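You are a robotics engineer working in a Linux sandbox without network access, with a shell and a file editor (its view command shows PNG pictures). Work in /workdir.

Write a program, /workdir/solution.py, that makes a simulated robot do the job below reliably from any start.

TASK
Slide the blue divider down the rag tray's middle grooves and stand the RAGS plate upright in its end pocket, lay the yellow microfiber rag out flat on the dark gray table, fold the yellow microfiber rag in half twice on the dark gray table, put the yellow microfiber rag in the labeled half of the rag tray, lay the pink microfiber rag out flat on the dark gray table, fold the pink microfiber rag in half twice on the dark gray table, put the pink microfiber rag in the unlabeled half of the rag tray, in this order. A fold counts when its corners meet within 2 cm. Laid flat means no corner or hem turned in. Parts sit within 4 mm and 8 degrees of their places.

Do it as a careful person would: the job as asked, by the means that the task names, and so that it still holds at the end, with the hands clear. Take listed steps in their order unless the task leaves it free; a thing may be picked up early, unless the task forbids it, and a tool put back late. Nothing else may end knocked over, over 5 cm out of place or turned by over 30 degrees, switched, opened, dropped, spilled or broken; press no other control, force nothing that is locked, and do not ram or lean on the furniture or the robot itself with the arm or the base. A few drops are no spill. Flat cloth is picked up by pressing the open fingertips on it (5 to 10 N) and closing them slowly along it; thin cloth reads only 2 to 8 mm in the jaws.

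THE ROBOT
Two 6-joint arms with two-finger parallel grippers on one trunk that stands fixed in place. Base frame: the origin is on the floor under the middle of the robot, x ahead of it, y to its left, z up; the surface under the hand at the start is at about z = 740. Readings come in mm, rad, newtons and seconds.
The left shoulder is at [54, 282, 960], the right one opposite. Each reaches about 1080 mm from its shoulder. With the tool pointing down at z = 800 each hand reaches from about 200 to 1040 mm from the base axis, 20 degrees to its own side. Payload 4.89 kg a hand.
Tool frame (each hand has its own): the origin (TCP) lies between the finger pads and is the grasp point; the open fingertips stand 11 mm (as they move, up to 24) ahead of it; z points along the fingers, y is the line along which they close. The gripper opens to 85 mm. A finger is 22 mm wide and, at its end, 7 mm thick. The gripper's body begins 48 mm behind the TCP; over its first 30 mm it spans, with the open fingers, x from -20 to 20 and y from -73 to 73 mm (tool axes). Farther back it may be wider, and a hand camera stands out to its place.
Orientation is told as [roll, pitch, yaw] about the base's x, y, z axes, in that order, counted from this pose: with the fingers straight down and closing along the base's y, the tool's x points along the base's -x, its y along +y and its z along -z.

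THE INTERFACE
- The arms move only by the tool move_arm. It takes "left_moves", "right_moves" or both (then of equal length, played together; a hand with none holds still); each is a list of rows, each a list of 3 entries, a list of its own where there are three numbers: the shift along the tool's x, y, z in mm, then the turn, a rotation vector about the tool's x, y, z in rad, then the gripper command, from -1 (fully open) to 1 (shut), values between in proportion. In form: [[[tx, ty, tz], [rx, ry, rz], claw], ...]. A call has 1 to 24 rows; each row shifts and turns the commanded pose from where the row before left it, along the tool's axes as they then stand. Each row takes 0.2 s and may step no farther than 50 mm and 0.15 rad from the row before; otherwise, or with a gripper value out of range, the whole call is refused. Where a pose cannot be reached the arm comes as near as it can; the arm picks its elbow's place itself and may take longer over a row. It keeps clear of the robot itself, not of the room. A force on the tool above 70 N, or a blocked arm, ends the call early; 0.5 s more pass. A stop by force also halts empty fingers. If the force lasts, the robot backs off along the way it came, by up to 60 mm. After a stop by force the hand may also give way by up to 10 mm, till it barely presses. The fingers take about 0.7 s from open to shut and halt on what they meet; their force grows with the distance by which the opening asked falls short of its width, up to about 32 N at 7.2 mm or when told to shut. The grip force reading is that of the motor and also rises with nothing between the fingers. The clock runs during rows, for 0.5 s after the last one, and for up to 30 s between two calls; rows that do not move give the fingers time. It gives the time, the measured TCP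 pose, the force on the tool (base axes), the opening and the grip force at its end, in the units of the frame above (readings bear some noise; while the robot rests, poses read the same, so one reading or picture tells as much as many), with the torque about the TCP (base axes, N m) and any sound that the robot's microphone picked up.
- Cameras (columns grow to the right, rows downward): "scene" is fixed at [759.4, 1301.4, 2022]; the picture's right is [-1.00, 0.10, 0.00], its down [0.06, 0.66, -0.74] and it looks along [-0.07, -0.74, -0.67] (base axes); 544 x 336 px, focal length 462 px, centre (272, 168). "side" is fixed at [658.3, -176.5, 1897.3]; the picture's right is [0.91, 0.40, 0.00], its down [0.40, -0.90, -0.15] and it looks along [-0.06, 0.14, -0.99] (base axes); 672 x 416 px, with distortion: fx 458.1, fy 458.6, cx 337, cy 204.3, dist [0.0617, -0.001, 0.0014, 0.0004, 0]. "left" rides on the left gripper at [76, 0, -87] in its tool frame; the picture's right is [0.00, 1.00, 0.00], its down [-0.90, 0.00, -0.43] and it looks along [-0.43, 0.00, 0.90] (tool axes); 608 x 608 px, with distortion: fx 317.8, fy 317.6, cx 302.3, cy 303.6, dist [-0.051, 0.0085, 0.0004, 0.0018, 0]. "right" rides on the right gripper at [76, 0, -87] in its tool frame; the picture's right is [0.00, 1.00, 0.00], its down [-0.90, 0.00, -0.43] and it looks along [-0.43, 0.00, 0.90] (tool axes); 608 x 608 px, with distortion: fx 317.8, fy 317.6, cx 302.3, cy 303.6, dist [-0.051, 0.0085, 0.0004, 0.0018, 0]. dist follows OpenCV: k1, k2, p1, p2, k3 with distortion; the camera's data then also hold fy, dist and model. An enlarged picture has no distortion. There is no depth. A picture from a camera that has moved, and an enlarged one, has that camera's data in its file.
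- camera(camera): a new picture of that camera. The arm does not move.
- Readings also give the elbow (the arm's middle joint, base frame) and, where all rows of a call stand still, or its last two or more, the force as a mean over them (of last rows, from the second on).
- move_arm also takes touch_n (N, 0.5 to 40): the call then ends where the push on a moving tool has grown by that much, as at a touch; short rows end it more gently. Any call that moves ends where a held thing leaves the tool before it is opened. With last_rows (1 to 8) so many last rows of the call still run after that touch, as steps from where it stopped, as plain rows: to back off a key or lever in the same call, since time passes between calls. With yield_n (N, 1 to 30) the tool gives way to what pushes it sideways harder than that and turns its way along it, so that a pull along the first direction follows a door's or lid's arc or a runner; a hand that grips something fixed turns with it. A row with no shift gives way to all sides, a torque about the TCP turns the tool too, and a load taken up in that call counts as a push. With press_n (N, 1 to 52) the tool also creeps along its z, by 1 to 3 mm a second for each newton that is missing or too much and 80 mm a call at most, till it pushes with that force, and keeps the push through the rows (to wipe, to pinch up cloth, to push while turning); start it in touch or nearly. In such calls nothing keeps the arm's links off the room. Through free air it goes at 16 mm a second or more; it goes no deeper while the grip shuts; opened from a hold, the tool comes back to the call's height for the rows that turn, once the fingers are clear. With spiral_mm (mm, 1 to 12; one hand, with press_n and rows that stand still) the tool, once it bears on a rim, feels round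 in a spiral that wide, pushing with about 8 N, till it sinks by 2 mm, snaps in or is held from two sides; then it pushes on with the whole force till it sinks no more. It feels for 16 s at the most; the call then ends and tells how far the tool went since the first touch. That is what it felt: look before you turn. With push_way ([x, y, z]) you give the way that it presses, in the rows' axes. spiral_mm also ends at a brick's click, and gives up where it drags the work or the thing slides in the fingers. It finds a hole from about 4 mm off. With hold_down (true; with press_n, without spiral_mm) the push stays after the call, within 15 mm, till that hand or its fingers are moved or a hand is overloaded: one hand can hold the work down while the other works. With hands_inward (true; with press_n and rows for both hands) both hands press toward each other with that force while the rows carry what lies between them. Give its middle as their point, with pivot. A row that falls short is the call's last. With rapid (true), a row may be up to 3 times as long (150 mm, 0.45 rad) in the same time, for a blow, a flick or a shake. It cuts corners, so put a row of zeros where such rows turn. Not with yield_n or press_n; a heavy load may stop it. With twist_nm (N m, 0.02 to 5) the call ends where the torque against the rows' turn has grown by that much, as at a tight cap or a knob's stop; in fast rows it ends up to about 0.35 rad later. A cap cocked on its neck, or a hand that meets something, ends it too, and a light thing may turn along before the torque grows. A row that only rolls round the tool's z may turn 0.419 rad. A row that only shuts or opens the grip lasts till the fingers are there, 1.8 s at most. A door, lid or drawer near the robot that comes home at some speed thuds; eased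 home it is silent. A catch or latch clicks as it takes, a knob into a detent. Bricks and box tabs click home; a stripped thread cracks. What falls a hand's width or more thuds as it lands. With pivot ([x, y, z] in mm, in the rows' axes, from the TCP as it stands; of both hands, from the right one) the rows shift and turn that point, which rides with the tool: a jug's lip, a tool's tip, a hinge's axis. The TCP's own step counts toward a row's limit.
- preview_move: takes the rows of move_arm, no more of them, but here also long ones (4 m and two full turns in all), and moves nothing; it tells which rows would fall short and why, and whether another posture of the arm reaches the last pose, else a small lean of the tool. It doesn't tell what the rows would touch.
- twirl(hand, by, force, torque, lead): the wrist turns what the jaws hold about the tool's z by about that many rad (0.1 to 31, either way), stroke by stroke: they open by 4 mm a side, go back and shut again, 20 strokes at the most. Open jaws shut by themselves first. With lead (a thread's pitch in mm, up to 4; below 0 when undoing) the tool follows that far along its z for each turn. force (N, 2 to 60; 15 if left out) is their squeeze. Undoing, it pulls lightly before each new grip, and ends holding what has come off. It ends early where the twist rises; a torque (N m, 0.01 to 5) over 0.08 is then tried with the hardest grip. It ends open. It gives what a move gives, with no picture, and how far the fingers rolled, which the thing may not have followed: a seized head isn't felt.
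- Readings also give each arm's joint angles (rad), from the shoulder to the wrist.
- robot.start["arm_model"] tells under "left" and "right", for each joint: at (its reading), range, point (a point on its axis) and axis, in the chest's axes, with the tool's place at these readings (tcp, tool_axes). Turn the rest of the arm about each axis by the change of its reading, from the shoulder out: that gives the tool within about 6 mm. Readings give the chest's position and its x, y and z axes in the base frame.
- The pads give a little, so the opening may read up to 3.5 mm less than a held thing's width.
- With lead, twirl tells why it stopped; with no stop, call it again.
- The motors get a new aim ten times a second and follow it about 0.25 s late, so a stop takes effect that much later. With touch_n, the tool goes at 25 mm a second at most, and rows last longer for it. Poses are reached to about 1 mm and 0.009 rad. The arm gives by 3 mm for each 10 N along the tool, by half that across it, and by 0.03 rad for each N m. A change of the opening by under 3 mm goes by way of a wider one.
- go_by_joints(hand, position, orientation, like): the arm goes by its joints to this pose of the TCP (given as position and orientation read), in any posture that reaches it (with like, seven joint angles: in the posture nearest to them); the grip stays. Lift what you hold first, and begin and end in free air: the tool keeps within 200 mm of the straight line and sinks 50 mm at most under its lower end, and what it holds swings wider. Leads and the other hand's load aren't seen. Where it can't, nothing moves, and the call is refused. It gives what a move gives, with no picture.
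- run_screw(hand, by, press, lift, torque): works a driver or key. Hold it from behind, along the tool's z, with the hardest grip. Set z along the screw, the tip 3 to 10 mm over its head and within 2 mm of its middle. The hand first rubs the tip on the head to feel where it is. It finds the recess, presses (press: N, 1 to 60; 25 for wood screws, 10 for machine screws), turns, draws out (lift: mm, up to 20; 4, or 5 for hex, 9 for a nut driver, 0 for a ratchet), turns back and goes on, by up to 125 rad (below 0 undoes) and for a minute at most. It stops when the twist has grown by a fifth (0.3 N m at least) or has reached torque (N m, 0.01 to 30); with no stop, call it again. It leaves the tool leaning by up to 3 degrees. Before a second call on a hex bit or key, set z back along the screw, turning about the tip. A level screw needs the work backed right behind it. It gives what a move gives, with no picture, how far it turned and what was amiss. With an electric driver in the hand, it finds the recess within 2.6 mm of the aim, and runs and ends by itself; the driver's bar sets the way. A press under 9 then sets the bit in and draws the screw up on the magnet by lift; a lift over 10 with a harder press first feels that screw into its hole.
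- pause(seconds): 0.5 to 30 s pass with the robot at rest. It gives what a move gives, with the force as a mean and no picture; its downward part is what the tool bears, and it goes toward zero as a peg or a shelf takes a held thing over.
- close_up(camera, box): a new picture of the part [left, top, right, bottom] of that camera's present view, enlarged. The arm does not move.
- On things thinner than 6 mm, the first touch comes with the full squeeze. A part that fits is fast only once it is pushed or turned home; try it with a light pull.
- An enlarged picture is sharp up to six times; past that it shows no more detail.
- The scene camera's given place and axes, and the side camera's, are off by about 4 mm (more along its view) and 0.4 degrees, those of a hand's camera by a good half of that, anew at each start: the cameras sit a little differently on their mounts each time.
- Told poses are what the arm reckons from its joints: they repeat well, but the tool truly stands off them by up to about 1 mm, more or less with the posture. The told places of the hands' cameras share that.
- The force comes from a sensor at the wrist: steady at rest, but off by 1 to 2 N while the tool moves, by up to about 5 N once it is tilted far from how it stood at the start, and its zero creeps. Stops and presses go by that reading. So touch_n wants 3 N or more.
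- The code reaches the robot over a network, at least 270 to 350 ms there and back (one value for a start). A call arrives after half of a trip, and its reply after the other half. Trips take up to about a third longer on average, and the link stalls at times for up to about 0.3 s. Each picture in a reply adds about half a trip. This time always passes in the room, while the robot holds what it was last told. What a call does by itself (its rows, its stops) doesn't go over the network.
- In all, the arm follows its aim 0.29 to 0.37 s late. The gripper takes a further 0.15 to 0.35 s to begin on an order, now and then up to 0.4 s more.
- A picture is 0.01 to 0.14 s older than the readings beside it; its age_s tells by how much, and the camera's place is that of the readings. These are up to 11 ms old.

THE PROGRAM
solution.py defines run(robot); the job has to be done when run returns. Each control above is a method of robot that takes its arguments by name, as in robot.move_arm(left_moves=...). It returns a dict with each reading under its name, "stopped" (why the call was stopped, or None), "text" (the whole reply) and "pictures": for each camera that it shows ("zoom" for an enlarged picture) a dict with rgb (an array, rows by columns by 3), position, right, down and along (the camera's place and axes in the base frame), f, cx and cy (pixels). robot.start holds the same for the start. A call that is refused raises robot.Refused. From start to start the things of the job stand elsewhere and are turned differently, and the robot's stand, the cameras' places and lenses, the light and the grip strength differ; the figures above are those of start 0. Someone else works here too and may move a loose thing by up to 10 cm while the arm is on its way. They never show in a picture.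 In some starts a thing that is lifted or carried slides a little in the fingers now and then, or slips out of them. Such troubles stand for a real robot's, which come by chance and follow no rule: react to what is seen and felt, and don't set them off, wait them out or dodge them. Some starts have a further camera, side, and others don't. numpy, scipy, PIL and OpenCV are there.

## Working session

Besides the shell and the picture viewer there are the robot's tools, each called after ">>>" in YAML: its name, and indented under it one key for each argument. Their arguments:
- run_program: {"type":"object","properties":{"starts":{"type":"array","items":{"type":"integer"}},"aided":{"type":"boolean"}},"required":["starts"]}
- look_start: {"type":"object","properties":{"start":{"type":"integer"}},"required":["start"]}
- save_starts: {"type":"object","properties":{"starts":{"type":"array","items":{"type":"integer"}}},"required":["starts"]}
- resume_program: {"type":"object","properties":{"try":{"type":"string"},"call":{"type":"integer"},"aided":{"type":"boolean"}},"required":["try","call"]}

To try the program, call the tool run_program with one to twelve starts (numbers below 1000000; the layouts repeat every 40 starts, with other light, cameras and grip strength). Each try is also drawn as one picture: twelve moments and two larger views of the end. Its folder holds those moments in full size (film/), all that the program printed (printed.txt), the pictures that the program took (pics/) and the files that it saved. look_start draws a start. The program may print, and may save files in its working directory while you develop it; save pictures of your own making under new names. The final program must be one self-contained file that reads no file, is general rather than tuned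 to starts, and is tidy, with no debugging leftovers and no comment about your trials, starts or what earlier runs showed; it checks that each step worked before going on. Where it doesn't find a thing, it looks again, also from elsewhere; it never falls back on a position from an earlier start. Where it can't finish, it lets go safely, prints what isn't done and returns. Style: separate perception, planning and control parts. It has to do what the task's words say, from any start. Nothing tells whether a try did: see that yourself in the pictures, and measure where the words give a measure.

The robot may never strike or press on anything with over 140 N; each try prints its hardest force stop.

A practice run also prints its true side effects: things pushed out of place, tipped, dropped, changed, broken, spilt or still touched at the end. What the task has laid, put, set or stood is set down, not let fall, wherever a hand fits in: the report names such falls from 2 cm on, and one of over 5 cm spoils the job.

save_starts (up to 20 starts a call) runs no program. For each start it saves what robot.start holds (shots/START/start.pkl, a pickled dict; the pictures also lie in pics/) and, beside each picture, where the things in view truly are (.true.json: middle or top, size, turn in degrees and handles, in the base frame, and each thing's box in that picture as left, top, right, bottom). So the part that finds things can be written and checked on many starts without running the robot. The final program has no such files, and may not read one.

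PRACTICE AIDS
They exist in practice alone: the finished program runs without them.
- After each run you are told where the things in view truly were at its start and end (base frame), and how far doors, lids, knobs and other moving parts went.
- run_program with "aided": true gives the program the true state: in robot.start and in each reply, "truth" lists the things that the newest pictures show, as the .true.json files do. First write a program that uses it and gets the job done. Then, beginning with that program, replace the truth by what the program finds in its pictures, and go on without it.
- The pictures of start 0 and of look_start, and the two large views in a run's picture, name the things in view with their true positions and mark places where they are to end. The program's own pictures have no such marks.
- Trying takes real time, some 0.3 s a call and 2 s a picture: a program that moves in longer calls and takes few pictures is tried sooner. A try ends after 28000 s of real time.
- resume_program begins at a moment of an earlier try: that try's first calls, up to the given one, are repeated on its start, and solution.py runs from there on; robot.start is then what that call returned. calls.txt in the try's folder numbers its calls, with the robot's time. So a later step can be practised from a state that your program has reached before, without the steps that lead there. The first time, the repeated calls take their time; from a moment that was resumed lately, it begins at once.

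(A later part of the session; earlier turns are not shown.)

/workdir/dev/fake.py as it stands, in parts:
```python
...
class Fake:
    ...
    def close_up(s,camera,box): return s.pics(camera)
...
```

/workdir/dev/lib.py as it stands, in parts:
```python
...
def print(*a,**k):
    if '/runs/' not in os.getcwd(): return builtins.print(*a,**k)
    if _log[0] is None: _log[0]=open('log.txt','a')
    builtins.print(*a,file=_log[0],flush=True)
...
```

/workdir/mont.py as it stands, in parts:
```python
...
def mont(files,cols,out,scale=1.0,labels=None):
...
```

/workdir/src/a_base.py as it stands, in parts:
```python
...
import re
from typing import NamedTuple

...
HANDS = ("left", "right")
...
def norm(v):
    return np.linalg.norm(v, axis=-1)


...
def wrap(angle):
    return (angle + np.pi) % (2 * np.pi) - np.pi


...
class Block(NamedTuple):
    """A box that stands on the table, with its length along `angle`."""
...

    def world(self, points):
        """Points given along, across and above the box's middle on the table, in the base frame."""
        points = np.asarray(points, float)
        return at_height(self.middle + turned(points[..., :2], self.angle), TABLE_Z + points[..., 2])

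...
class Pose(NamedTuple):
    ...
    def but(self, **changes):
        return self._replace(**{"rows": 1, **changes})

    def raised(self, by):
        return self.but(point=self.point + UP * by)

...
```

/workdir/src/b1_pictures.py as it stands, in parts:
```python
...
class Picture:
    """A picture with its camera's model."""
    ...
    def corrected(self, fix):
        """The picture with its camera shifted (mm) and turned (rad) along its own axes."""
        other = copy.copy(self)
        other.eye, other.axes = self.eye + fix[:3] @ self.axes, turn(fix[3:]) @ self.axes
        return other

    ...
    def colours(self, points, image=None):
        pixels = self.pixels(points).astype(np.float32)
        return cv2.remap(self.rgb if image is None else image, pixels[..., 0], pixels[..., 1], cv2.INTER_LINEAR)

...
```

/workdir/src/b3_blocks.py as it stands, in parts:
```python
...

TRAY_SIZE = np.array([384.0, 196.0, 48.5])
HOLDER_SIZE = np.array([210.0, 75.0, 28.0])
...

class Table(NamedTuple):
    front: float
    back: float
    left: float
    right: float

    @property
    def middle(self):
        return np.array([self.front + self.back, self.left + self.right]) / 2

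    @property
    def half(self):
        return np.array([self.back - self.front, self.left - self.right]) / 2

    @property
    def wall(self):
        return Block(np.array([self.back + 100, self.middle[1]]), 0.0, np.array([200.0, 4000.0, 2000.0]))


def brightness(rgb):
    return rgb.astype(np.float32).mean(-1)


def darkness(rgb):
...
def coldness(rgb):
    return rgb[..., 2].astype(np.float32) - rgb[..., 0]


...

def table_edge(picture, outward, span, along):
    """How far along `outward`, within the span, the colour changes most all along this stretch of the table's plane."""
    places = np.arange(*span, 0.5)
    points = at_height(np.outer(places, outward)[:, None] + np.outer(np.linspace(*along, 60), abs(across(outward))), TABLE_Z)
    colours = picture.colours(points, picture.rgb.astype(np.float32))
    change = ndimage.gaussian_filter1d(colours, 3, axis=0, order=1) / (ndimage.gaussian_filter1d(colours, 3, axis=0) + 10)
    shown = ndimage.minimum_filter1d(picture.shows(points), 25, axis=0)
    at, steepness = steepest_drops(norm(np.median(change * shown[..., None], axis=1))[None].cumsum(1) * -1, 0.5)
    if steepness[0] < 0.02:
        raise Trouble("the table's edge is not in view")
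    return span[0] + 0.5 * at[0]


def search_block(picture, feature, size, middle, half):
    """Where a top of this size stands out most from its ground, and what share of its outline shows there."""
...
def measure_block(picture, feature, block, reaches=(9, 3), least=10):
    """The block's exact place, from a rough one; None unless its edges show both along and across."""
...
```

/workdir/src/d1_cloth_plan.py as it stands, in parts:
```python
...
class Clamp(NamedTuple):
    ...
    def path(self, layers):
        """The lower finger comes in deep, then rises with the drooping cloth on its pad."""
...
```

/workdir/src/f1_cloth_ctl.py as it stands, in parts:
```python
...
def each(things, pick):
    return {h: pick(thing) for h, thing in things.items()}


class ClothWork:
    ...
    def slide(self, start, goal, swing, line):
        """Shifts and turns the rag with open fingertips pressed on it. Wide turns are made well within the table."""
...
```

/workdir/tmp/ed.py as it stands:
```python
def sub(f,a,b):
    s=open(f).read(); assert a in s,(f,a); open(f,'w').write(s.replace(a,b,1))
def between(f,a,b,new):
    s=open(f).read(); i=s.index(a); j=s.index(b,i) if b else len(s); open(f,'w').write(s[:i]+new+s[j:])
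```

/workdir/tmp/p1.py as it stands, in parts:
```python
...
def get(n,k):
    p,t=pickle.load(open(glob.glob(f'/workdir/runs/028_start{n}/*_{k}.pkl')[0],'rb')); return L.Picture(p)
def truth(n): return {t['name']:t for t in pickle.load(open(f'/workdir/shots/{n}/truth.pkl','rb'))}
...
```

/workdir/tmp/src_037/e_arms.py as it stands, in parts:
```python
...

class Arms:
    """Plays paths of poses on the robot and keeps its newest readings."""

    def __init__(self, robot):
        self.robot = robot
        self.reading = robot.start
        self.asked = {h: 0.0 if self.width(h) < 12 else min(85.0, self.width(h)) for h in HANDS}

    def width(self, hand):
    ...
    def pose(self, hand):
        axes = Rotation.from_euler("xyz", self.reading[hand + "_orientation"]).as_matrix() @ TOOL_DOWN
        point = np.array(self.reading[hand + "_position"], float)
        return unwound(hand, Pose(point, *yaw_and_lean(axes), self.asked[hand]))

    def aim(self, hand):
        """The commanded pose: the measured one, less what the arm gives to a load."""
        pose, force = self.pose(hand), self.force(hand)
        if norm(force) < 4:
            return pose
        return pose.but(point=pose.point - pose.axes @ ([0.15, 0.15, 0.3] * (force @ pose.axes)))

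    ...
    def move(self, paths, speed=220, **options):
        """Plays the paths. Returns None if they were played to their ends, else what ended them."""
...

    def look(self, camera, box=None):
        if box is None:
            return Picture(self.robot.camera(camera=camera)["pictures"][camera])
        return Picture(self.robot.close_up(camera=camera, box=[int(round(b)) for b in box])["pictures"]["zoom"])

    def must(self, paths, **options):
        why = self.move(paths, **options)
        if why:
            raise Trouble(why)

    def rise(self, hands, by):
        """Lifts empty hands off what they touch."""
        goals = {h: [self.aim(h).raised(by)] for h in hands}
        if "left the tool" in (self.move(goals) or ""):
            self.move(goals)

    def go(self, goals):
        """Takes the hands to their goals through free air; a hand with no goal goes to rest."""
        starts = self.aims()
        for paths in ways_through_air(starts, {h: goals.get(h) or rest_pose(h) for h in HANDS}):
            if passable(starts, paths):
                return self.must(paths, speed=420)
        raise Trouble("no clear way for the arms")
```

```bash
cd /workdir; cat src/d2_fold_plan.py src/f1_cloth_ctl.py; cat dev/devlog.py dev/head.py dev/t_b.py dev/lg.sh dev/rows.py dev/tv.py
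```

```text
# ---------------------------------------------------------------- planning: spreading, folding and stowing

SPREAD = ((60.0, 320.0), (-30.0, 305.0), (-30.0, 225.0), (110.0, 115.0), (195.0, 35.0))
SPREAD_END = 294.0
STAGE = 35.0


def place_at_edge(table, blocks, depth, then):
    """The y at the table's front edge with room this deep for a rag, where both hands clamp it most easily."""
    costs = {}
    for y in np.arange(10, table.left - 165, 20):
        room = rectangle(np.array([table.front + depth / 2, y]), 0, depth, RAG_SIDE + 36)
        if y / 500 < min(costs.values(), default=np.inf) and all(gap_between(room, b.outline) > 0 for b in blocks):
            grips = {h: (np.array([table.front + 3, y + SIDE[h] * 124]), OVERHANG + 3) for h in HANDS}
            clamps = plan_clamps(grips, blocks, then)
            if clamps:
                costs[y] = y / 500 + sum(clamp.cost for clamp in clamps.values())
    if not costs:
        raise Trouble("there is no room on the table to lay out a rag")
    return min(costs, key=costs.get)


def work_places(table, blocks):
    """The middle of the place where rags are turned and spread, and the y at which they are first folded."""
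    spread_y = place_at_edge(table, blocks, 325, lambda hand, clamp: spread_paths(hand, clamp, table.front, clamp.tips[1]))
    fold_y = place_at_edge(table, blocks, 308, lambda hand, clamp: fold_paths(hand, clamp, clamp.tips + AHEAD * 242, 1))
    return np.array([table.front + 175, spread_y]), fold_y


def best_side(view, way, liking=0.5):
    """The most trusted side of the rag, with some liking for those that face this way."""
    sides = view.sides()
    if not sides:
        raise Trouble("the rag shows no side")
    return max(sides, key=lambda side: side.trust + liking * side.outward @ way)


def spread_paths(hand, clamp, front, y):
    """A rag hangs by its corners, is lowered before the table and drawn over its edge; and the way to let go."""
    slants = [max(clamp.last_slant, 0) * share for share in (0.5, 0, 0, 0.5, 1)]
    release = clamp.let_go(np.array([front + SPREAD_END, y]), 1, 0.4 * SIDE[hand])
    path = [clamp.pose(np.array([front + x, y]), height, slant) for (x, height), slant in zip(SPREAD, slants)]
    return [path + release[:1], release[1:]]


def fold_paths(hand, clamp, end, layers):
    """The arc that turns the clamped end over and lays it at `end`, and the way to let go there."""
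    release = clamp.let_go(end, 2 * layers, 0.4 * SIDE[hand] if layers == 1 else 0.0)
    height, radius = release[0].tips[2] - TABLE_Z, (end[0] - clamp.tips[0]) / 2
    arc = [clamp.pose(clamp.tips + (end - clamp.tips) * (1 - np.cos(t)) / 2,
                      4 + (height - 4) * t / np.pi + 0.72 * radius * np.sin(t),
                      np.interp(t, [0, np.pi / 2, np.pi], [clamp.slant, max(0, clamp.last_slant), clamp.last_slant]))
           for t in np.linspace(0, np.pi, 9)[1:]]
    return [arc, release[1:]]


def stow_paths(hand, clamp, middle, way, diagonal):
    """Lifts a folded rag by a corner, carries it and lays it along a diagonal of its half of the tray."""
    end, hang = middle + way * (diagonal / 2 - clamp.bite - 5), diagonal - clamp.bite
    yaw = clamp.yaw + heading(-way)

    def pose(back, height, slant=0.0, opening=0.0, rows=1):
        return held_at(hand, end - way * back, height, yaw, way * slant, opening, rows)

    lift = clamp.lift(hang)
    return [lift + [lift[-1].raised(85), pose(hang - 10, hang + 85), pose(hang - 10, hang + 15)],
            [pose(hang - 35, hang - 2), pose(0.55 * hang, 0.72 * hang, 0.15), pose(0.22 * hang, 0.38 * hang, 0.2),
             pose(0, 19, 0.2)],
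            [pose(0, 19, 0.2, 18, 3), pose(0, 19, 0.2, 18), pose(-2, 64, 0.15, 18, 5), pose(-2, 115, 0, 18)]]


# ---------------------------------------------------------------- control: cloth

def each(things, pick):
    return {h: pick(thing) for h, thing in things.items()}


class ClothWork:
    """The hands' work on one rag."""

    def __init__(self, arms, scene, colour, middle):
        self.arms, self.scene, self.colour, self.middle = arms, scene, colour, middle

    def view(self):
        """Looks at the rag from right above, wherever it has got to."""
        for _ in range(3):
            over = self.middle
            self.arms.go({"left": viewpoint("left", at_height(over + [5, 0], TABLE_Z), 305)})
            wide = self.arms.look("left")
            outline = rag_outline(wide, self.colour, over, 400, 2.0)
            if outline is None:
                raise Trouble("rag lost")
            self.middle = (outline.min(0) + outline.max(0)) / 2
            if norm(self.middle - over) < 75:
                break
        margin = outline + 22 * unit(outline - self.middle)
        view = RagView(self.arms.look("left", wide.box_round(at_height(margin, TABLE_Z))), self.colour, self.middle)
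        dev.keep(dev.caller() + '_' + self.colour[0].upper(), self.colour)  #dev
        return view

    def holds(self, hands):
        return all(self.arms.width(h) > 0.8 for h in hands)

    def check_hold(self, hands):
        if not self.holds(hands):
            raise Trouble("the fingers hold nothing")

    def rub(self, paths, speed=130):
        """Sets fingertips on the rag and moves it along with them."""
        arms = self.arms
        arms.go(each(paths, lambda p: p[0].raised(70)))
        arms.must(each(paths, lambda p: p[:1]))
        arms.must(each(paths, lambda p: [p[0].but(rows=5)]), press_n=6)
        sunk = {h: arms.aim(h).point[2] - path[0].point[2] for h, path in paths.items()}
        arms.move({h: [pose.raised(sunk[h]) for pose in path[1:]] for h, path in paths.items()}, speed=speed, press_n=6)
        arms.rise(paths, 70)

    def slide(self, start, goal, swing, line):
        """Shifts and turns the rag with open fingertips pressed on it. Wide turns are made well within the table."""
        places = start, self.scene.spot if abs(swing) > 0.35 else start, goal
        path = next(filter(None, (slide_path("left", places, swing, turned(line, slew))
                                  for slew in (0, 0.8, -0.8, 1.6))), None)
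        if path is None:
            raise Trouble("the rag is out of reach")
        self.rub({"left": path})
        self.middle = goal + turned(self.middle - start, swing)

    def to_edge(self, view, way, locate, target):
        """Moves the rag till the end that now faces this way juts out over the table's edge, round the target.

        locate(view, way) tells the way in which that end truly faces, and its corners. The last stretch is a pull at
        that end, which keeps the cloth smooth. Returns the last view."""
        for _ in range(6):
            way, ends = locate(view, way)
            middle, swing = ends.mean(0), wrap(np.pi - heading(way))
            wide = norm(ends[0] - ends[-1]) > 200
            dev.note('to_edge', (ends - target).ravel(), round(swing, 2))  #dev
            aligned = abs(swing) < 0.2 and abs(middle[1] - target[1]) < 25 and middle[0] > target[0] - 6
            if aligned and (ends[:, 0].max() if wide else middle[0]) < target[0] + 6:
                return view
            draw = aligned and wide and plan_draw(
                {h: (end + EDGE_OFFSET * [1, -SIDE[h]], [target[0], end[1]] + EDGE_OFFSET * [1, -SIDE[h]], 0.0)
                 for h, end in zip(HANDS, ends[::-1])}, self.scene.blocks)
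            if draw:
                self.rub(draw, 80)
            elif aligned:
                start = middle - way * 70
                self.slide(start, start + AHEAD * (target[0] - middle[0]), swing / 2, across(way))
            else:
                goal = target + AHEAD * STAGE + turned(view.centroid - middle, swing)
                self.slide(view.centroid, goal, swing, across(way) if wide else way)
            view, way = self.view(), -AHEAD
        raise Trouble("the rag does not come to the table's edge")

    def side_to_edge(self, view, way, y):
        """Slides the side that faces this way out over the table's edge. Returns its corners and the far ones."""
        lengths = side_lengths(view.frame(way))[[0, 2], None]

        def locate(seen, way):
            frame = seen.frame(way)
            ways = unit(frame[[0, 3]] - frame[[1, 2]])
            return unit(ways.sum(0)), frame[[1, 2]] + ways * lengths

        view = self.to_edge(view, way, locate, np.array([self.scene.table.front - OVERHANG, y]))
        return locate(view, -AHEAD)[1], view.frame()[[1, 2]], view

    def plan(self, grips, then):
        clamps = plan_clamps(grips, self.scene.blocks, then)
        if clamps is None:
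            raise Trouble("the rag's end is out of reach")
        dev.note('clamps', *[np.round([*c.tips, *c[1:]], 2).tolist() for c in clamps.values()])  #dev
        return clamps

    def clamp(self, clamps, layers):
        """Shuts the fingers on the cloth at the table's edge. If a hand gets none, both come away open again."""
        paths = each(clamps, lambda c: c.path(layers))
        self.arms.go(each(paths, lambda p: p[0]))
        self.arms.must(each(paths, lambda p: p[1:]), speed=150)
        if self.holds(clamps):
            return True
        self.arms.move(each(paths, lambda p: p[4::-1]), speed=150)
        return False

    def stretch(self):
        """Draws the hands apart till the hanging rag is taut. Returns each hand's y, eased off a little."""
        arms, y = self.arms, self.scene.spot[1]
        arms.move({h: [pose.but(point=pose.point + [0, y + SIDE[h] * 150 - pose.tips[1], 0], rows=12)]
                   for h, pose in arms.aims().items()}, touch_n=4)
        dev.note('span', round(arms.pose("left").tips[1] - arms.pose("right").tips[1]))  #dev
        return {h: arms.pose(h).tips[1] - SIDE[h] * 4 for h in HANDS}

    def spread(self, corners):
        """Clamps two corners that jut out over the table's edge, lets the rag hang and draws it onto the table."""
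        arms, scene, front = self.arms, self.scene, self.scene.table.front
        grips = {h: (np.array([front + 3, y - SIDE[h] * GRIP_INSET]), OVERHANG + 3) for h, y in corners.items()}
        clamps = self.plan(grips, lambda hand, clamp: spread_paths(hand, clamp, front, clamp.tips[1]))
        if not self.clamp(clamps, 1):
            return
        arms.must({h: c.lift(120)[:2] + spread_paths(h, c, front, c.tips[1] - SIDE[h] * 6)[0][:1]
                   for h, c in clamps.items()})
        paths = {h: spread_paths(h, clamps[h], front, at) for h, at in self.stretch().items()}
        arms.must(each(paths, lambda p: p[0][1:]), speed=180)
        self.middle = np.array([front + 155, scene.spot[1]])
        arms.move(each(paths, lambda p: p[1]), speed=150)

    def brush(self, view):
        """Turns back the corner of which most is missing."""
        frame = view.frame()
        missing = view.missing(frame)
        corner = frame[np.argmax(missing)]
        hand, path = plan_brush(corner, unit(frame.mean(0) - corner), 2 * missing.max() + 28, self.scene.blocks)
        self.arms.go({hand: path[0]})
        self.arms.must({hand: path[1:]}, speed=80)

    def lay_flat(self):
        """Turns the rag's best side to the robot, draws it straight and spreads the rag from it, till it is flat."""
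        scene, front, y = self.scene, self.scene.table.front, self.scene.spot[1]
        brushes = draws = 0
        for step in range(20):
            view = self.view()
            if view.is_flat():
                return view
            if brushes and view.is_square():
                self.brush(view)
                brushes -= 1
                continue
            side = best_side(view, -AHEAD, 0.8 if step and draws < 2 else 0.3)
            swing, middle = wrap(np.pi - heading(side.outward)), side.first.point + side.chord / 2
            straight = side.bulge < 25 and norm(side.chord) > 255
            ready = (straight or draws >= 2) and abs(swing) < 0.35 and norm(middle - [front + 30, y]) < 90
            moves = (straightening(side, front - OVERHANG, y, EDGE_OFFSET) if ready
                     else straightening(side, front + 20, y, CORNER_OFFSET))
            paths = abs(swing) < 0.7 and plan_draw(moves, scene.blocks)
            dev.note('draw', round(side.trust, 2), len(side.points), side.chord, round(side.bulge), round(swing, 2), ready, bool(paths))  #dev
            if not paths:
                start = view.centroid + 0.35 * (side.points[len(side.points) // 2] - view.centroid)
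                self.slide(start, scene.spot + [40, 0], swing, unit(side.chord))
                draws = 0
                continue
            self.rub(paths, 100)
            self.middle, draws = np.array([front + 160, y]), draws + 1
            if ready:
                self.spread({h: goal[1] + SIDE[h] * EDGE_OFFSET[1] for h, (_, goal, _) in moves.items()})
                brushes, draws = 2, 0
        raise Trouble("the rag does not come to lie flat")

    def fold(self, view, way, layers):
        """Folds the end that faces this way onto the other end. Returns the view after it."""
        arms, front = self.arms, self.scene.table.front
        near, far, view = self.side_to_edge(view, way, self.scene.fold_y if layers == 1 else self.scene.spot[1])
        inset = GRIP_INSET / norm(far[1] - far[0])
        shares = {"right": inset, "left": 1 - inset} if layers == 1 else {"right" if front < 470 else "left": 0.5}
        grips, ends = {}, {}
        for hand, share in shares.items():
            hem, goal = (right + (left - right) * share for right, left in (near, far))
            along = unit(goal - hem)
            bite = (front + 3 - hem[0]) / along[0]
            grips[hand] = hem + along * bite, bite
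            ends[hand] = goal - along * (bite + (4 if layers == 1 else 13)) + LEFT * (2 * SIDE[hand] - 3) * (layers == 1)
        clamps = self.plan(grips, lambda hand, clamp: fold_paths(hand, clamp, ends[hand], layers))
        paths = {h: fold_paths(h, clamp, ends[h], layers) for h, clamp in clamps.items()}
        if not self.clamp(clamps, layers):
            raise Trouble("the fingers miss the rag's end")
        arms.must(each(paths, lambda p: p[0]), speed=110)
        self.check_hold(clamps)
        arms.move(each(paths, lambda p: p[1]), speed=150)
        self.middle = (near.mean(0) + 3 * far.mean(0)) / 4
        view = self.view()
        dev.note('folded', side_lengths(view.frame()), view.missing(view.frame()))  #dev
        return view

    def stow(self, view, way, half):
        """Takes the folded rag by the corner that faces this way and lays it in this half of the tray."""
        arms, scene, front = self.arms, self.scene, self.scene.table.front

        def diagonal(seen, way):
            near, _, far, _ = seen.frame(turned(way, -np.pi / 4))
            return far, near - far

        length = norm(diagonal(view, way)[1])

        def locate(seen, way):
            far, along = diagonal(seen, way)
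            return unit(along), (far + unit(along) * length)[None]

        view = self.to_edge(view, way, locate, np.array([front - 34, min(scene.spot[1], 100)]))
        way, (corner,) = locate(view, -AHEAD)
        bite = (front + 3 - corner[0]) / -way[0]
        middle = scene.half_middle(half)
        for way in sorted(direction(scene.tray.angle + np.pi / 4 + np.arange(4) * np.pi / 2), key=lambda w: w[0]):
            clamps = plan_clamps({"right": (corner + AHEAD * bite, bite)}, (),
                                 lambda hand, clamp: stow_paths(hand, clamp, middle, way, length))
            if clamps:
                break
        else:
            raise Trouble("the tray is out of reach")
        carry, lay, leave = stow_paths("right", clamps["right"], middle, way, length)
        if not self.clamp(clamps, 4):
            raise Trouble("the fingers miss the rag's corner")
        arms.must({"right": carry}, speed=150)
        self.check_hold(["right"])
        arms.must({"right": lay}, speed=90)
        arms.move({"right": leave})
        arms.go({"right": viewpoint("right", at_height(middle + [5, 0], TABLE_Z), 265)})
        arms.look("right", [150, 50, 450, 350])
        dev.keep('tray_' + self.colour[0].upper(), self.colour)  #dev
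import os,re,time,pickle,cv2,sys,numpy as np
n=int(re.search(r'start(\d+)',os.getcwd()).group(1)) if 'start' in os.getcwd() else 0
var=n//40; opt={}; seen={}; truth={}; _f=[None]; count=[0]; robot=None
np.set_printoptions(precision=1,suppress=True,linewidth=200)
def note(*a):
    if _f[0] is None: _f[0]=open('log.txt','a') if 'runs' in os.getcwd() else sys.stdout
    print(*a,file=_f[0],flush=True)
def moved(arms,paths,rows,why,options):
    r=arms.reading; f=sys._getframe(2)
    while f.f_code.co_name in('move','must','go','rise'): f=f.f_back
    ex=[l for l in r['text'].split('\n') if not re.match(r'(left_|right_|chest|clock|left joints|right joints|stops so far|hardest press)',l)]
    note(f"[{r['clock']:.1f} #{robot.calls}] {f.f_code.co_name}:{f.f_lineno} n={rows}",*options,*[f"{h[0]} {np.round(r[h+'_position']).astype(int).tolist()} F{r[h+'_ft_force']} w{r[h+'_gripper_width']}" for h in paths],*[e[:170] for e in ex])
class Spy:
    def __init__(s,r):
        global robot
        s.r=r; s.start=r.start; s.Refused=r.Refused; s.calls=0; robot=s; truth.update({t['name']:t for t in r.start.get('truth',[])})
    def __getattr__(s,k):
        def call(**kw):
            s.calls+=1; out=getattr(s.r,k)(**kw); truth.update({t['name']:t for t in out.get('truth',[])})
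            if out.get('pictures'): s.pic=list(out['pictures'].values())[0]
            return out
        return call
def keep(name,colour=None):
    count[0]+=1; nm=f'{count[0]:02d}_{name}'
    pickle.dump((robot.pic,dict(truth)),open(nm+'.pkl','wb')); cv2.imwrite(nm+'.jpg',robot.pic['rgb'][...,::-1])
    t=truth.get(f'{colour} microfiber rag')
    if t:
        oc=seen[name]=np.array(t['own_corners']); d=np.linalg.norm(oc[:,None]-oc[None],axis=-1)
        note('TOP',n,nm,t['lies_open'],int(t['top_z']),str(oc.astype(int).tolist()).replace(' ',''),'sides',[int(d[i,i-1]) for i in range(4)],'max',int(d.max()))
    else: note('TOP',n,nm)
def snap(arms,name,colour='yellow',hands=('left','right')):
    p=np.mean([arms.pose(h).point for h in hands],0); P=arms.look.__func__.__globals__['Picture']
    sc=P((robot.start if 'scene' in robot.start.get('pictures',{}) else scene_start())['pictures']['scene']); arms.look('scene',sc.box_round([p+d for d in([0,0,30],[0,0,-170],[120,0,0],[-120,0,0],[0,140,-80],[0,-140,-80])])); keep(name,colour)
def layout(): return {t['name']:t for t in pickle.load(open(f'/workdir/shots/{n%40}/truth.pkl','rb'))}
def ticket(name='/workdir/tmp/ticket'):
    import fcntl
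    with open(name,'r+') as f:
        fcntl.flock(f,fcntl.LOCK_EX); k=int(f.read() or 0); f.seek(0); f.write(str(k+1)); f.truncate()
    return k
def scene_start(): return pickle.load(open(f'/workdir/shots/{n%40}/start.pkl','rb'))
def corners(colour='yellow'): return np.array(truth[f'{colour} microfiber rag']['own_corners'])
def result(*a):
    with open('/workdir/tmp/results.txt','a') as f: print(os.path.basename(os.getcwd()),*a,file=f)

def cached(run,name):
    import glob
    return pickle.load(open(glob.glob(f'/workdir/runs/{run}/*_{name}.pkl')[0],'rb'))
def spread(c): return int(np.linalg.norm(c[:,None]-c[None],axis=-1).max())
def rel(c): return str((c-c.mean(0)).round().astype(int).tolist()).replace(' ','')

def caller(): return sys._getframe(2).f_code.co_name.replace('_','')[:10]

import types
class TrueScene:
    def __init__(s):
        T=s.T=dev.layout(); tab=np.array(T['dark gray table']['top']); s.table=types.SimpleNamespace(front=tab[0]-300,back=tab[0]+300,left=tab[1]+615,right=tab[1]-615)
        dv=T['tray divider']; tr=T['rag tray']
        s.tray=Block(np.array(tr['centre'][:2]),np.radians(tr['yaw']),np.array([196,393,50.])); s.holder=Block((np.array(dv['centre'])+T['label plate']['centre'])[:2]/2,np.radians(dv['yaw']),np.array([210,75,dev.opt.get("holder",64.)]))
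        s.blocks=[s.tray,s.holder]; s.spot,s.fold_y=work_places(s.table,s.blocks)
    def half_middle(s,half): return np.array(s.T[half+' half of the rag tray']['top'][:2])
def prefix(robot):
    A=Arms(dev.Spy(robot)); S=TrueScene()
    return A,S,{c:ClothWork(A,S,c,np.array(S.T[c+' microfiber rag']['centre'][:2])) for c in('yellow','pink')}
def park(W):
    v=W.view(); t=W.scene.table; g=np.array([t.back-15-(v.outline[:,0].max()-v.middle[0]),max(v.middle[1],W.scene.holder.outline[:,1].max()+150)])
    if v.outline[:,0].min()<t.front+350: W.slide(v.middle,g,0.,LEFT)
def report(): dev.result(*[f'{k} {dev.rel(c)} {dev.spread(c)};' for k,c in dev.seen.items() if k[:4] in('fold','tray')])
def away(W):
    v=W.view(); A=W.arms; t=W.scene.table; c=v.centroid; p=lambda h,s=0,rows=1: held_at('left',c,h,0.,opening=80*(1-s),rows=rows)
    A.go({'left':p(70)}); A.must({'left':[p(6)]}); A.must({'left':[p(6,0,4),*(p(6,s) for s in np.linspace(0,1,7)[1:])]},press_n=9)
    A.must({'left':[p(260,1),held_at('left',[t.front+150,t.left+230],260,0.)]}); A.move({'left':[held_at('left',[t.front+150,t.left+230],200,0.,opening=85,rows=5)]})
def run(robot):
    A,S,WW=prefix(robot); W=WW['pink' if dev.var%2 else 'yellow']; C=W.colour[0].upper()
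    try:
        park(WW['pink'])
        if dev.var%2: away(WW['yellow'])
        v=W.lay_flat(); dev.result('flat',dev.corners(W.colour)[:,2]-740,A.reading['clock'])
        v=W.fold(v,-AHEAD,1); dev.seen['fold1']=dev.seen['fold_'+C]; v=W.fold(v,LEFT,2); W.stow(v,unit([1,1]),'unlabeled' if dev.var%2 else 'labeled')
    except Trouble as e: dev.note('TROUBLE',e); dev.result('TROUBLE',e)
    report()
#!/bin/bash
# short log: drop routine move lines that ended normally
grep -vE "^\[[0-9.]+ #[0-9]+\] (view|slide):[0-9]+ n=[0-9]+( press_n)? [lr] [^a-z]*w[0-9.]+( [lr] [^a-z]*w[0-9.]+)?$" "$1" | grep -v "slide.*left the tool" | cut -c1-${2:-200}
import sys,glob; sys.path.insert(0,'/workdir/dev'); from tv import *; from hv import draw
run,cols,half,skip=sys.argv[1],int(sys.argv[2]),int(sys.argv[3]),sys.argv[4]; ims=[];nm=[]
for s in sys.argv[5:]:
    fs=[f for f in sorted(glob.glob(f'/workdir/runs/{run}_start{s}/*.pkl')) if not any(k in f for k in skip.split(','))]
    if int(s)//40%2: fs=[f for f in fs if '_P' in f]
    fs=fs[:cols] if len(fs)<=cols else fs[:cols-2]+fs[-2:]
    for f in fs: ims.append(draw(f,half,half/135)); nm.append(f.split('start')[1][:-4])
    for _ in range(cols-len(fs)): ims.append(ims[0]*0); nm.append('')
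mont(ims,cols,'/workdir/v/a.png',1,nm)
import sys,glob,pickle,types,numpy as np,cv2
sys.path.insert(0,'/workdir'); sys.path.insert(0,'/workdir/dev')
from mont import mont
def load():
    g={}; s=''.join(open(f).read() for f in sorted(glob.glob('/workdir/src/[a-f]*.py')))
    import devlog; g['dev']=devlog; exec(compile(s,'src','exec'),g); return types.SimpleNamespace(**g)
L=load()
def topview(f,half=215,grain=1.0,colour='yellow',marks=True):
    pic,tr=pickle.load(open(f,'rb'))[:2]; t=tr[f'{colour} microfiber rag']; oc=np.array(t['own_corners'])
    P=L.Picture(pic); T=L.TopView(P,np.array(t['centre'][:2]),half,grain=grain); im=T.rgb[...,::-1].copy()
    if marks:
        for k,c in enumerate(oc):
            p=T.pixel(P.on_level(P.pixels(c),742)).astype(int); cv2.circle(im,tuple(map(int,p)),7,(0,0,255),1); cv2.putText(im,f'{int(c[2]-740)}',tuple(map(int,p+[8,-8])),0,.4,(255,255,255),1)
    return im
if __name__=='__main__':
    fs=sys.argv[2:]; mont([topview(f) for f in fs],int(sys.argv[1]),'/workdir/v/a.png',.9,[f.split('runs/')[-1][:-4] for f in fs])
```

```bash
cd /workdir; ls runs/028_start0/ | head -50; cat > tmp/m1.py <<'E'
import sys; sys.path.insert(0,'/workdir/tmp')
from p1 import *
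ims=[];nm=[]
for k in ('wide_left','wide_right','tray_high','tray0','pocket','pocketz','holder0','holder1'):
    ims.append(get(0,k).rgb[...,::-1]); nm.append(k)
mont(ims,4,'/workdir/v/a.png',.8,nm)
T=truth(0)
for k,v in T.items(): print(k,{a:b for a,b in v.items() if a not in('name','box')})
E
python3 tmp/m1.py
```

```text
01_wide_left.jpg
01_wide_left.pkl
02_wide_right.jpg
02_wide_right.pkl
03_yellow.jpg
03_yellow.pkl
04_tray_high.jpg
04_tray_high.pkl
05_pink.jpg
05_pink.pkl
06_tray0.jpg
06_tray0.pkl
07_groove1.jpg
07_groove1.pkl
08_groove-1.jpg
08_groove-1.pkl
09_tray1.jpg
09_tray1.pkl
10_pocket.jpg
10_pocket.pkl
11_pocketz.jpg
11_pocketz.pkl
12_holder0.jpg
12_holder0.pkl
13_holder1.jpg
13_holder1.pkl
calls.txt
film
film.png
log.txt
pics
printed.txt
solution.py
rag tray {'centre': [617.0, -273.0, 765.0], 'size': [196.0, 393.0, 50.0], 'yaw': -9.0, 'tilt': 0, 'foot_top_z': [740.0, 790.0]}
tray divider {'centre': [838.0, 7.0, 775.0], 'size': [188.0, 4.0, 58.0], 'yaw': -99.0, 'tilt': 0, 'foot_top_z': [746.0, 804.0]}
label plate {'centre': [794.0, 13.0, 775.0], 'size': [70.0, 5.0, 58.0], 'yaw': -99.0, 'tilt': 0, 'foot_top_z': [746.0, 804.0]}
yellow microfiber rag {'centre': [556.0, 321.0, 761.0], 'corners': [[584.0, 202.0, 746.0], [642.0, 342.0, 744.0], [516.0, 401.0, 741.0], [464.0, 215.0, 741.0]], 'top_z': 803.0, 'own_corners': [[596.0, 382.0, 741.0], [510.0, 313.0, 748.0], [464.0, 215.0, 741.0], [642.0, 342.0, 744.0]], 'lies_open': 0.31}
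dark gray table {'top': [700.0, -5.0, 740.0], 'size': [1210.0, 578.0], 'yaw': -90.0}
labeled half of the rag tray {'top': [602.0, -363.0, 743.0], 'size': [186.0, 180.0], 'yaw': -9.0}
pink microfiber rag {'centre': [807.0, 263.0, 764.0], 'corners': [[759.0, 154.0, 741.0], [911.0, 203.0, 761.0], [825.0, 380.0, 741.0], [724.0, 258.0, 751.0]], 'top_z': 811.0, 'own_corners': [[825.0, 380.0, 741.0], [810.0, 277.0, 741.0], [911.0, 203.0, 761.0], [759.0, 257.0, 741.0]], 'lies_open': 0.27}
unlabeled half of the rag tray {'top': [634.0, -174.0, 743.0], 'size': [186.0, 180.0], 'yaw': -9.0}
divider holder {'centre': [816.0, 10.0, 754.0], 'size': [210.0, 75.0, 28.0], 'yaw': -99.0, 'tilt': 0, 'foot_top_z': [740.0, 768.0]}
```

View /workdir/v/a.png

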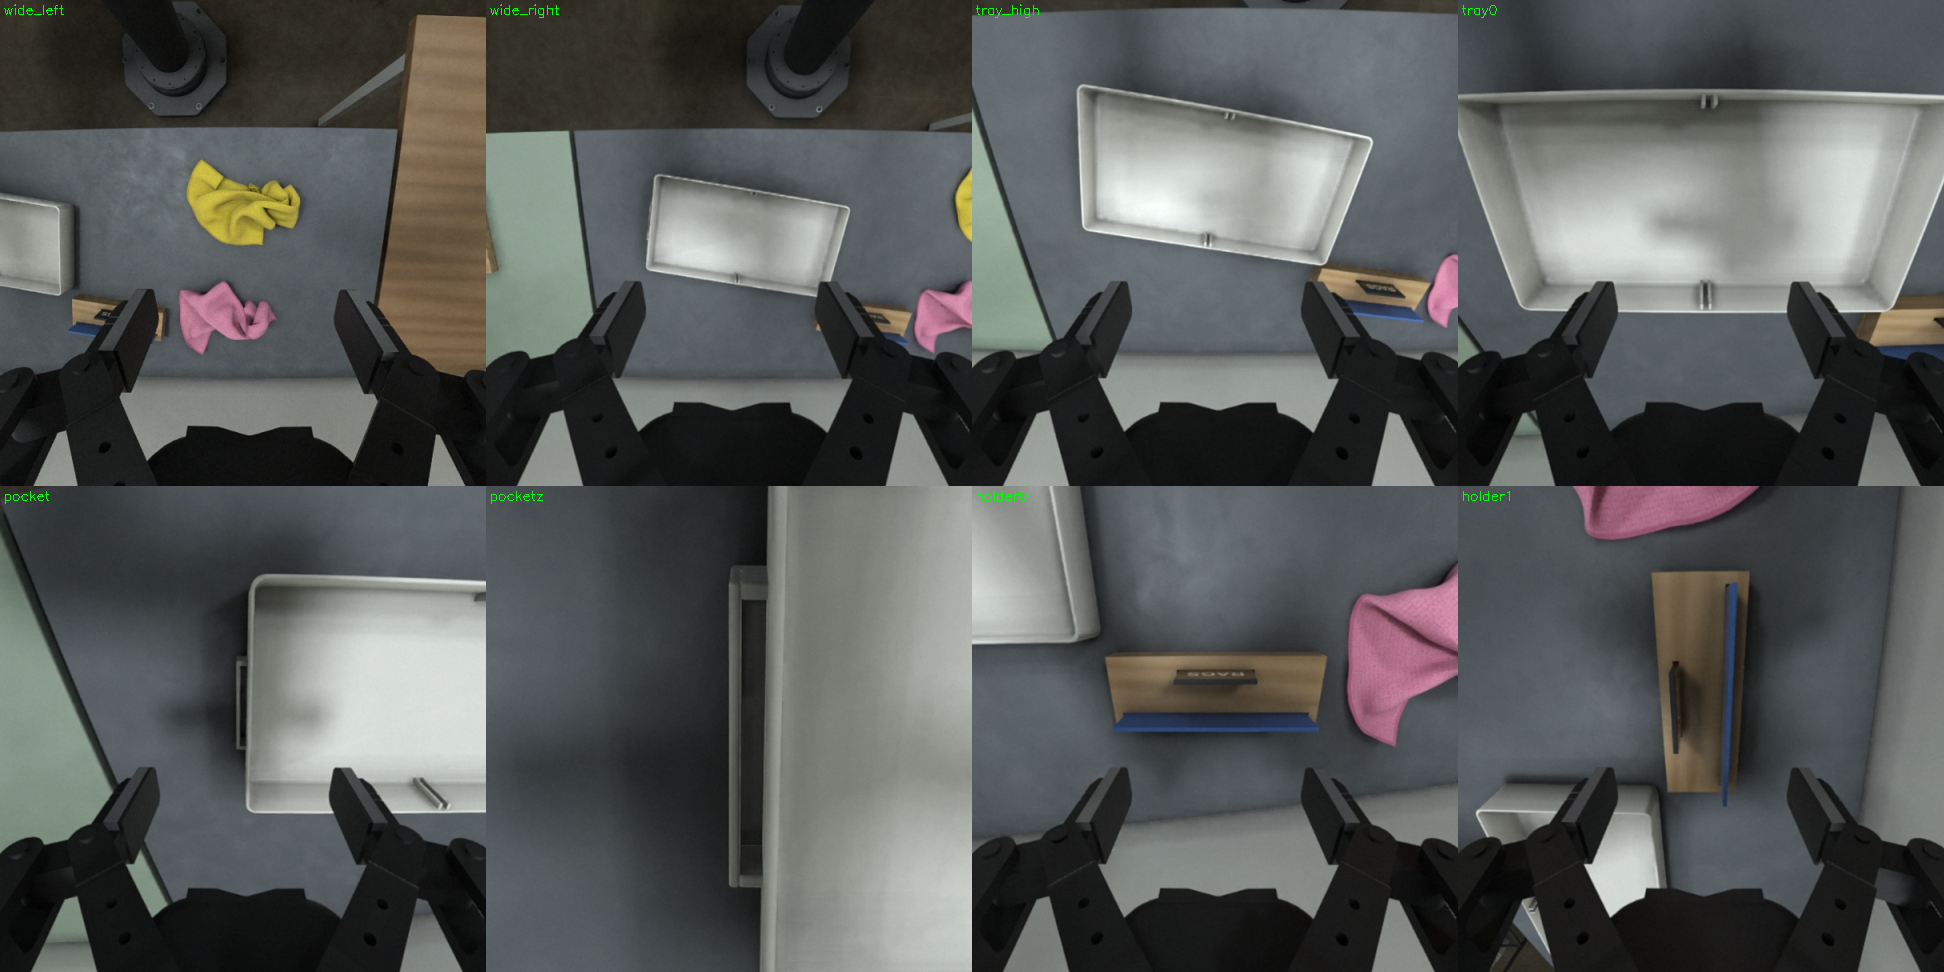

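```bash
cd /workdir; cat tmp/ed.py; cat > tmp/e1.py <<'E'
import sys; sys.path.insert(0,'/workdir/tmp')
from ed import *
b3='/workdir/src/b3_blocks.py'
between(b3,'class Table(NamedTuple):','def brightness(rgb):','''class Table(NamedTuple):
    front: float
    left: float
    right: float

    @property
    def back(self):
        return self.front + TABLE_DEPTH

    @property
    def middle(self):
        return np.array([self.front + self.back, self.left + self.right]) / 2

    @property
    def half(self):
        return np.array([TABLE_DEPTH, self.left - self.right]) / 2

    @property
    def wall(self):
        return Block(np.array([self.back + 110, self.middle[1]]), 0.0, np.array([200.0, 4000.0, 2000.0]))


''')
sub(b3,'TRAY_SIZE = np.array','TABLE_DEPTH = 600.0\nTRAY_SIZE = np.array')
sub(b3,'''def table_edge(''','''class Part(NamedTuple):
    """A flat part: where it stands in the holder, where it goes along the tray, and how deep it is gripped."""
    name: str
    length: float
    thickness: float
    feature: Callable
    in_holder: float
    in_tray: float
    seat_top: float
    grip: float

    def standing(self, holder):
        return Block(holder.world([0, self.in_holder, 0])[:2], holder.angle, np.array([self.length, self.thickness, 64]))

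    def seated(self, tray):
        return Block(tray.world([self.in_tray, 0, 0])[:2], tray.angle - np.pi / 2,
                     np.array([self.length, self.thickness, self.seat_top]))


PART_HEIGHT = 58.0
DIVIDER = Part("divider", 188.0, 4.0, coldness, -22.0, 0.0, 61.0, 28.0)
PLATE = Part("plate", 70.0, 5.0, darkness, 22.0, 195.2, 69.0, 14.0)


def table_edge(''')
sub('/workdir/src/a_base.py','from typing import NamedTuple','from typing import Callable, NamedTuple')
sub('/workdir/src/a_base.py','''    def world(self, points):
        """Points given along''','''    def reversed(self):
        return self._replace(angle=wrap(self.angle + np.pi))

    def facing(self, angle):
        """The same box, with the end that points nearer to this angle as its front end."""
        return self if np.cos(self.angle - angle) > 0 else self.reversed()

    def shifted(self, by):
        return self._replace(middle=self.middle + by)

    def world(self, points):
        """Points given along''')
open(b3,'a').write('''

def divider_contrast(picture, holder):
    """How much bluer than the rest it is where the divider would stand in the holder."""
    points = [[[u, v, 62] for u in (-80, -70, -60, -50, 50, 60, 70, 80)] for v in np.arange(-30, -14, 0.5)]
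    return np.median(coldness(picture.colours(holder.world(points))), axis=1).max()


def locate_block(picture, feature, block, doubt=130):
    """The exact place of a block that may have been moved by this much; None if it doesn't show there."""
    found, _ = search_block(picture, feature, block.size, block.middle, doubt + block.size[0] / 2)
    return measure_block(picture, feature, found.facing(block.angle))
''')
e='/workdir/src/e_arms.py'
sub(e,'''        self.asked = {h''','''        self.fixes = {h: np.zeros(6) for h in HANDS}
        self.asked = {h''')
between(e,'    def look(self','    def must(','''    def look(self, hand, box=None):
        if box is None:
            data = self.robot.camera(camera=hand)["pictures"][hand]
        else:
            data = self.robot.close_up(camera=hand, box=[int(round(b)) for b in box])["pictures"]["zoom"]
        return Picture(data).corrected(self.fixes.get(hand, np.zeros(6)))

''')
open(e,'a').write('''
    def look_from(self, hand, pose):
        self.go({hand: pose})
        return self.look(hand)

    def settle(self, hand, pose):
        """Goes to the pose and takes out what is left of the arm's error."""
        self.must({hand: [pose]})
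        if norm(self.pose(hand).point - pose.point) > 0.3:
            self.must({hand: [pose]})

    def rub(self, paths, speed=130, force=6):
        """Sets fingertips on a thing and moves it along with them."""
        self.go(each(paths, lambda p: p[0].raised(70)))
        self.must(each(paths, lambda p: p[:1]))
        self.must(each(paths, lambda p: [p[0].but(rows=5)]), press_n=force)
        sunk = {h: self.aim(h).point[2] - path[0].point[2] for h, path in paths.items()}
        self.move({h: [pose.raised(sunk[h]) for pose in path[1:]] for h, path in paths.items()}, speed, press_n=force)
        self.rise(paths, 70)
''')
sub(e,'class Arms:','''def each(things, pick):
    return {h: pick(thing) for h, thing in things.items()}


class Arms:''')
f='/workdir/src/f1_cloth_ctl.py'
between(f,'def each(things','class ClothWork','')
between(f,'    def rub(self','    def slide(self','')
s=open(f).read().replace('self.rub(','self.arms.rub('); open(f,'w').write(s)
E
python3 tmp/e1.py; grep -n "def between" -A8 tmp/ed.py; sed -n 1,12p src/f1_cloth_ctl.py; grep -n "def table_edge" -B3 -A3 src/b3_blocks.py;  grep -n "def brightness" -B3 -A3 src/b3_blocks.py; grep -n "def must" -B3 src/e_arms.py
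```

```text
def sub(f,a,b):
    s=open(f).read(); assert a in s,(f,a); open(f,'w').write(s.replace(a,b,1))
def between(f,a,b,new):
    s=open(f).read(); i=s.index(a); j=s.index(b,i) if b else len(s); open(f,'w').write(s[:i]+new+s[j:])
3:def between(f,a,b,new):
4-    s=open(f).read(); i=s.index(a); j=s.index(b,i) if b else len(s); open(f,'w').write(s[:i]+new+s[j:])


# ---------------------------------------------------------------- control: cloth

class ClothWork:
    """The hands' work on one rag."""

    def __init__(self, arms, scene, colour, middle):
        self.arms, self.scene, self.colour, self.middle = arms, scene, colour, middle

    def view(self):
        """Looks at the rag from right above, wherever it has got to."""
71-PLATE = Part("plate", 70.0, 5.0, darkness, 22.0, 195.2, 69.0, 14.0)
72-
73-
74:def table_edge(picture, outward, span, along):
75-    """How far along `outward`, within the span, the colour changes most all along this stretch of the table's plane."""
76-    places = np.arange(*span, 0.5)
77-    points = at_height(np.outer(places, outward)[:, None] + np.outer(np.linspace(*along, 60), abs(across(outward))), TABLE_Z)
30-        return Block(np.array([self.back + 110, self.middle[1]]), 0.0, np.array([200.0, 4000.0, 2000.0]))
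31-
32-
33:def brightness(rgb):
34-    return rgb.astype(np.float32).mean(-1)
35-
36-
74-            data = self.robot.close_up(camera=hand, box=[int(round(b)) for b in box])["pictures"]["zoom"]
75-        return Picture(data).corrected(self.fixes.get(hand, np.zeros(6)))
76-
77:    def must(self, paths, **options):
```

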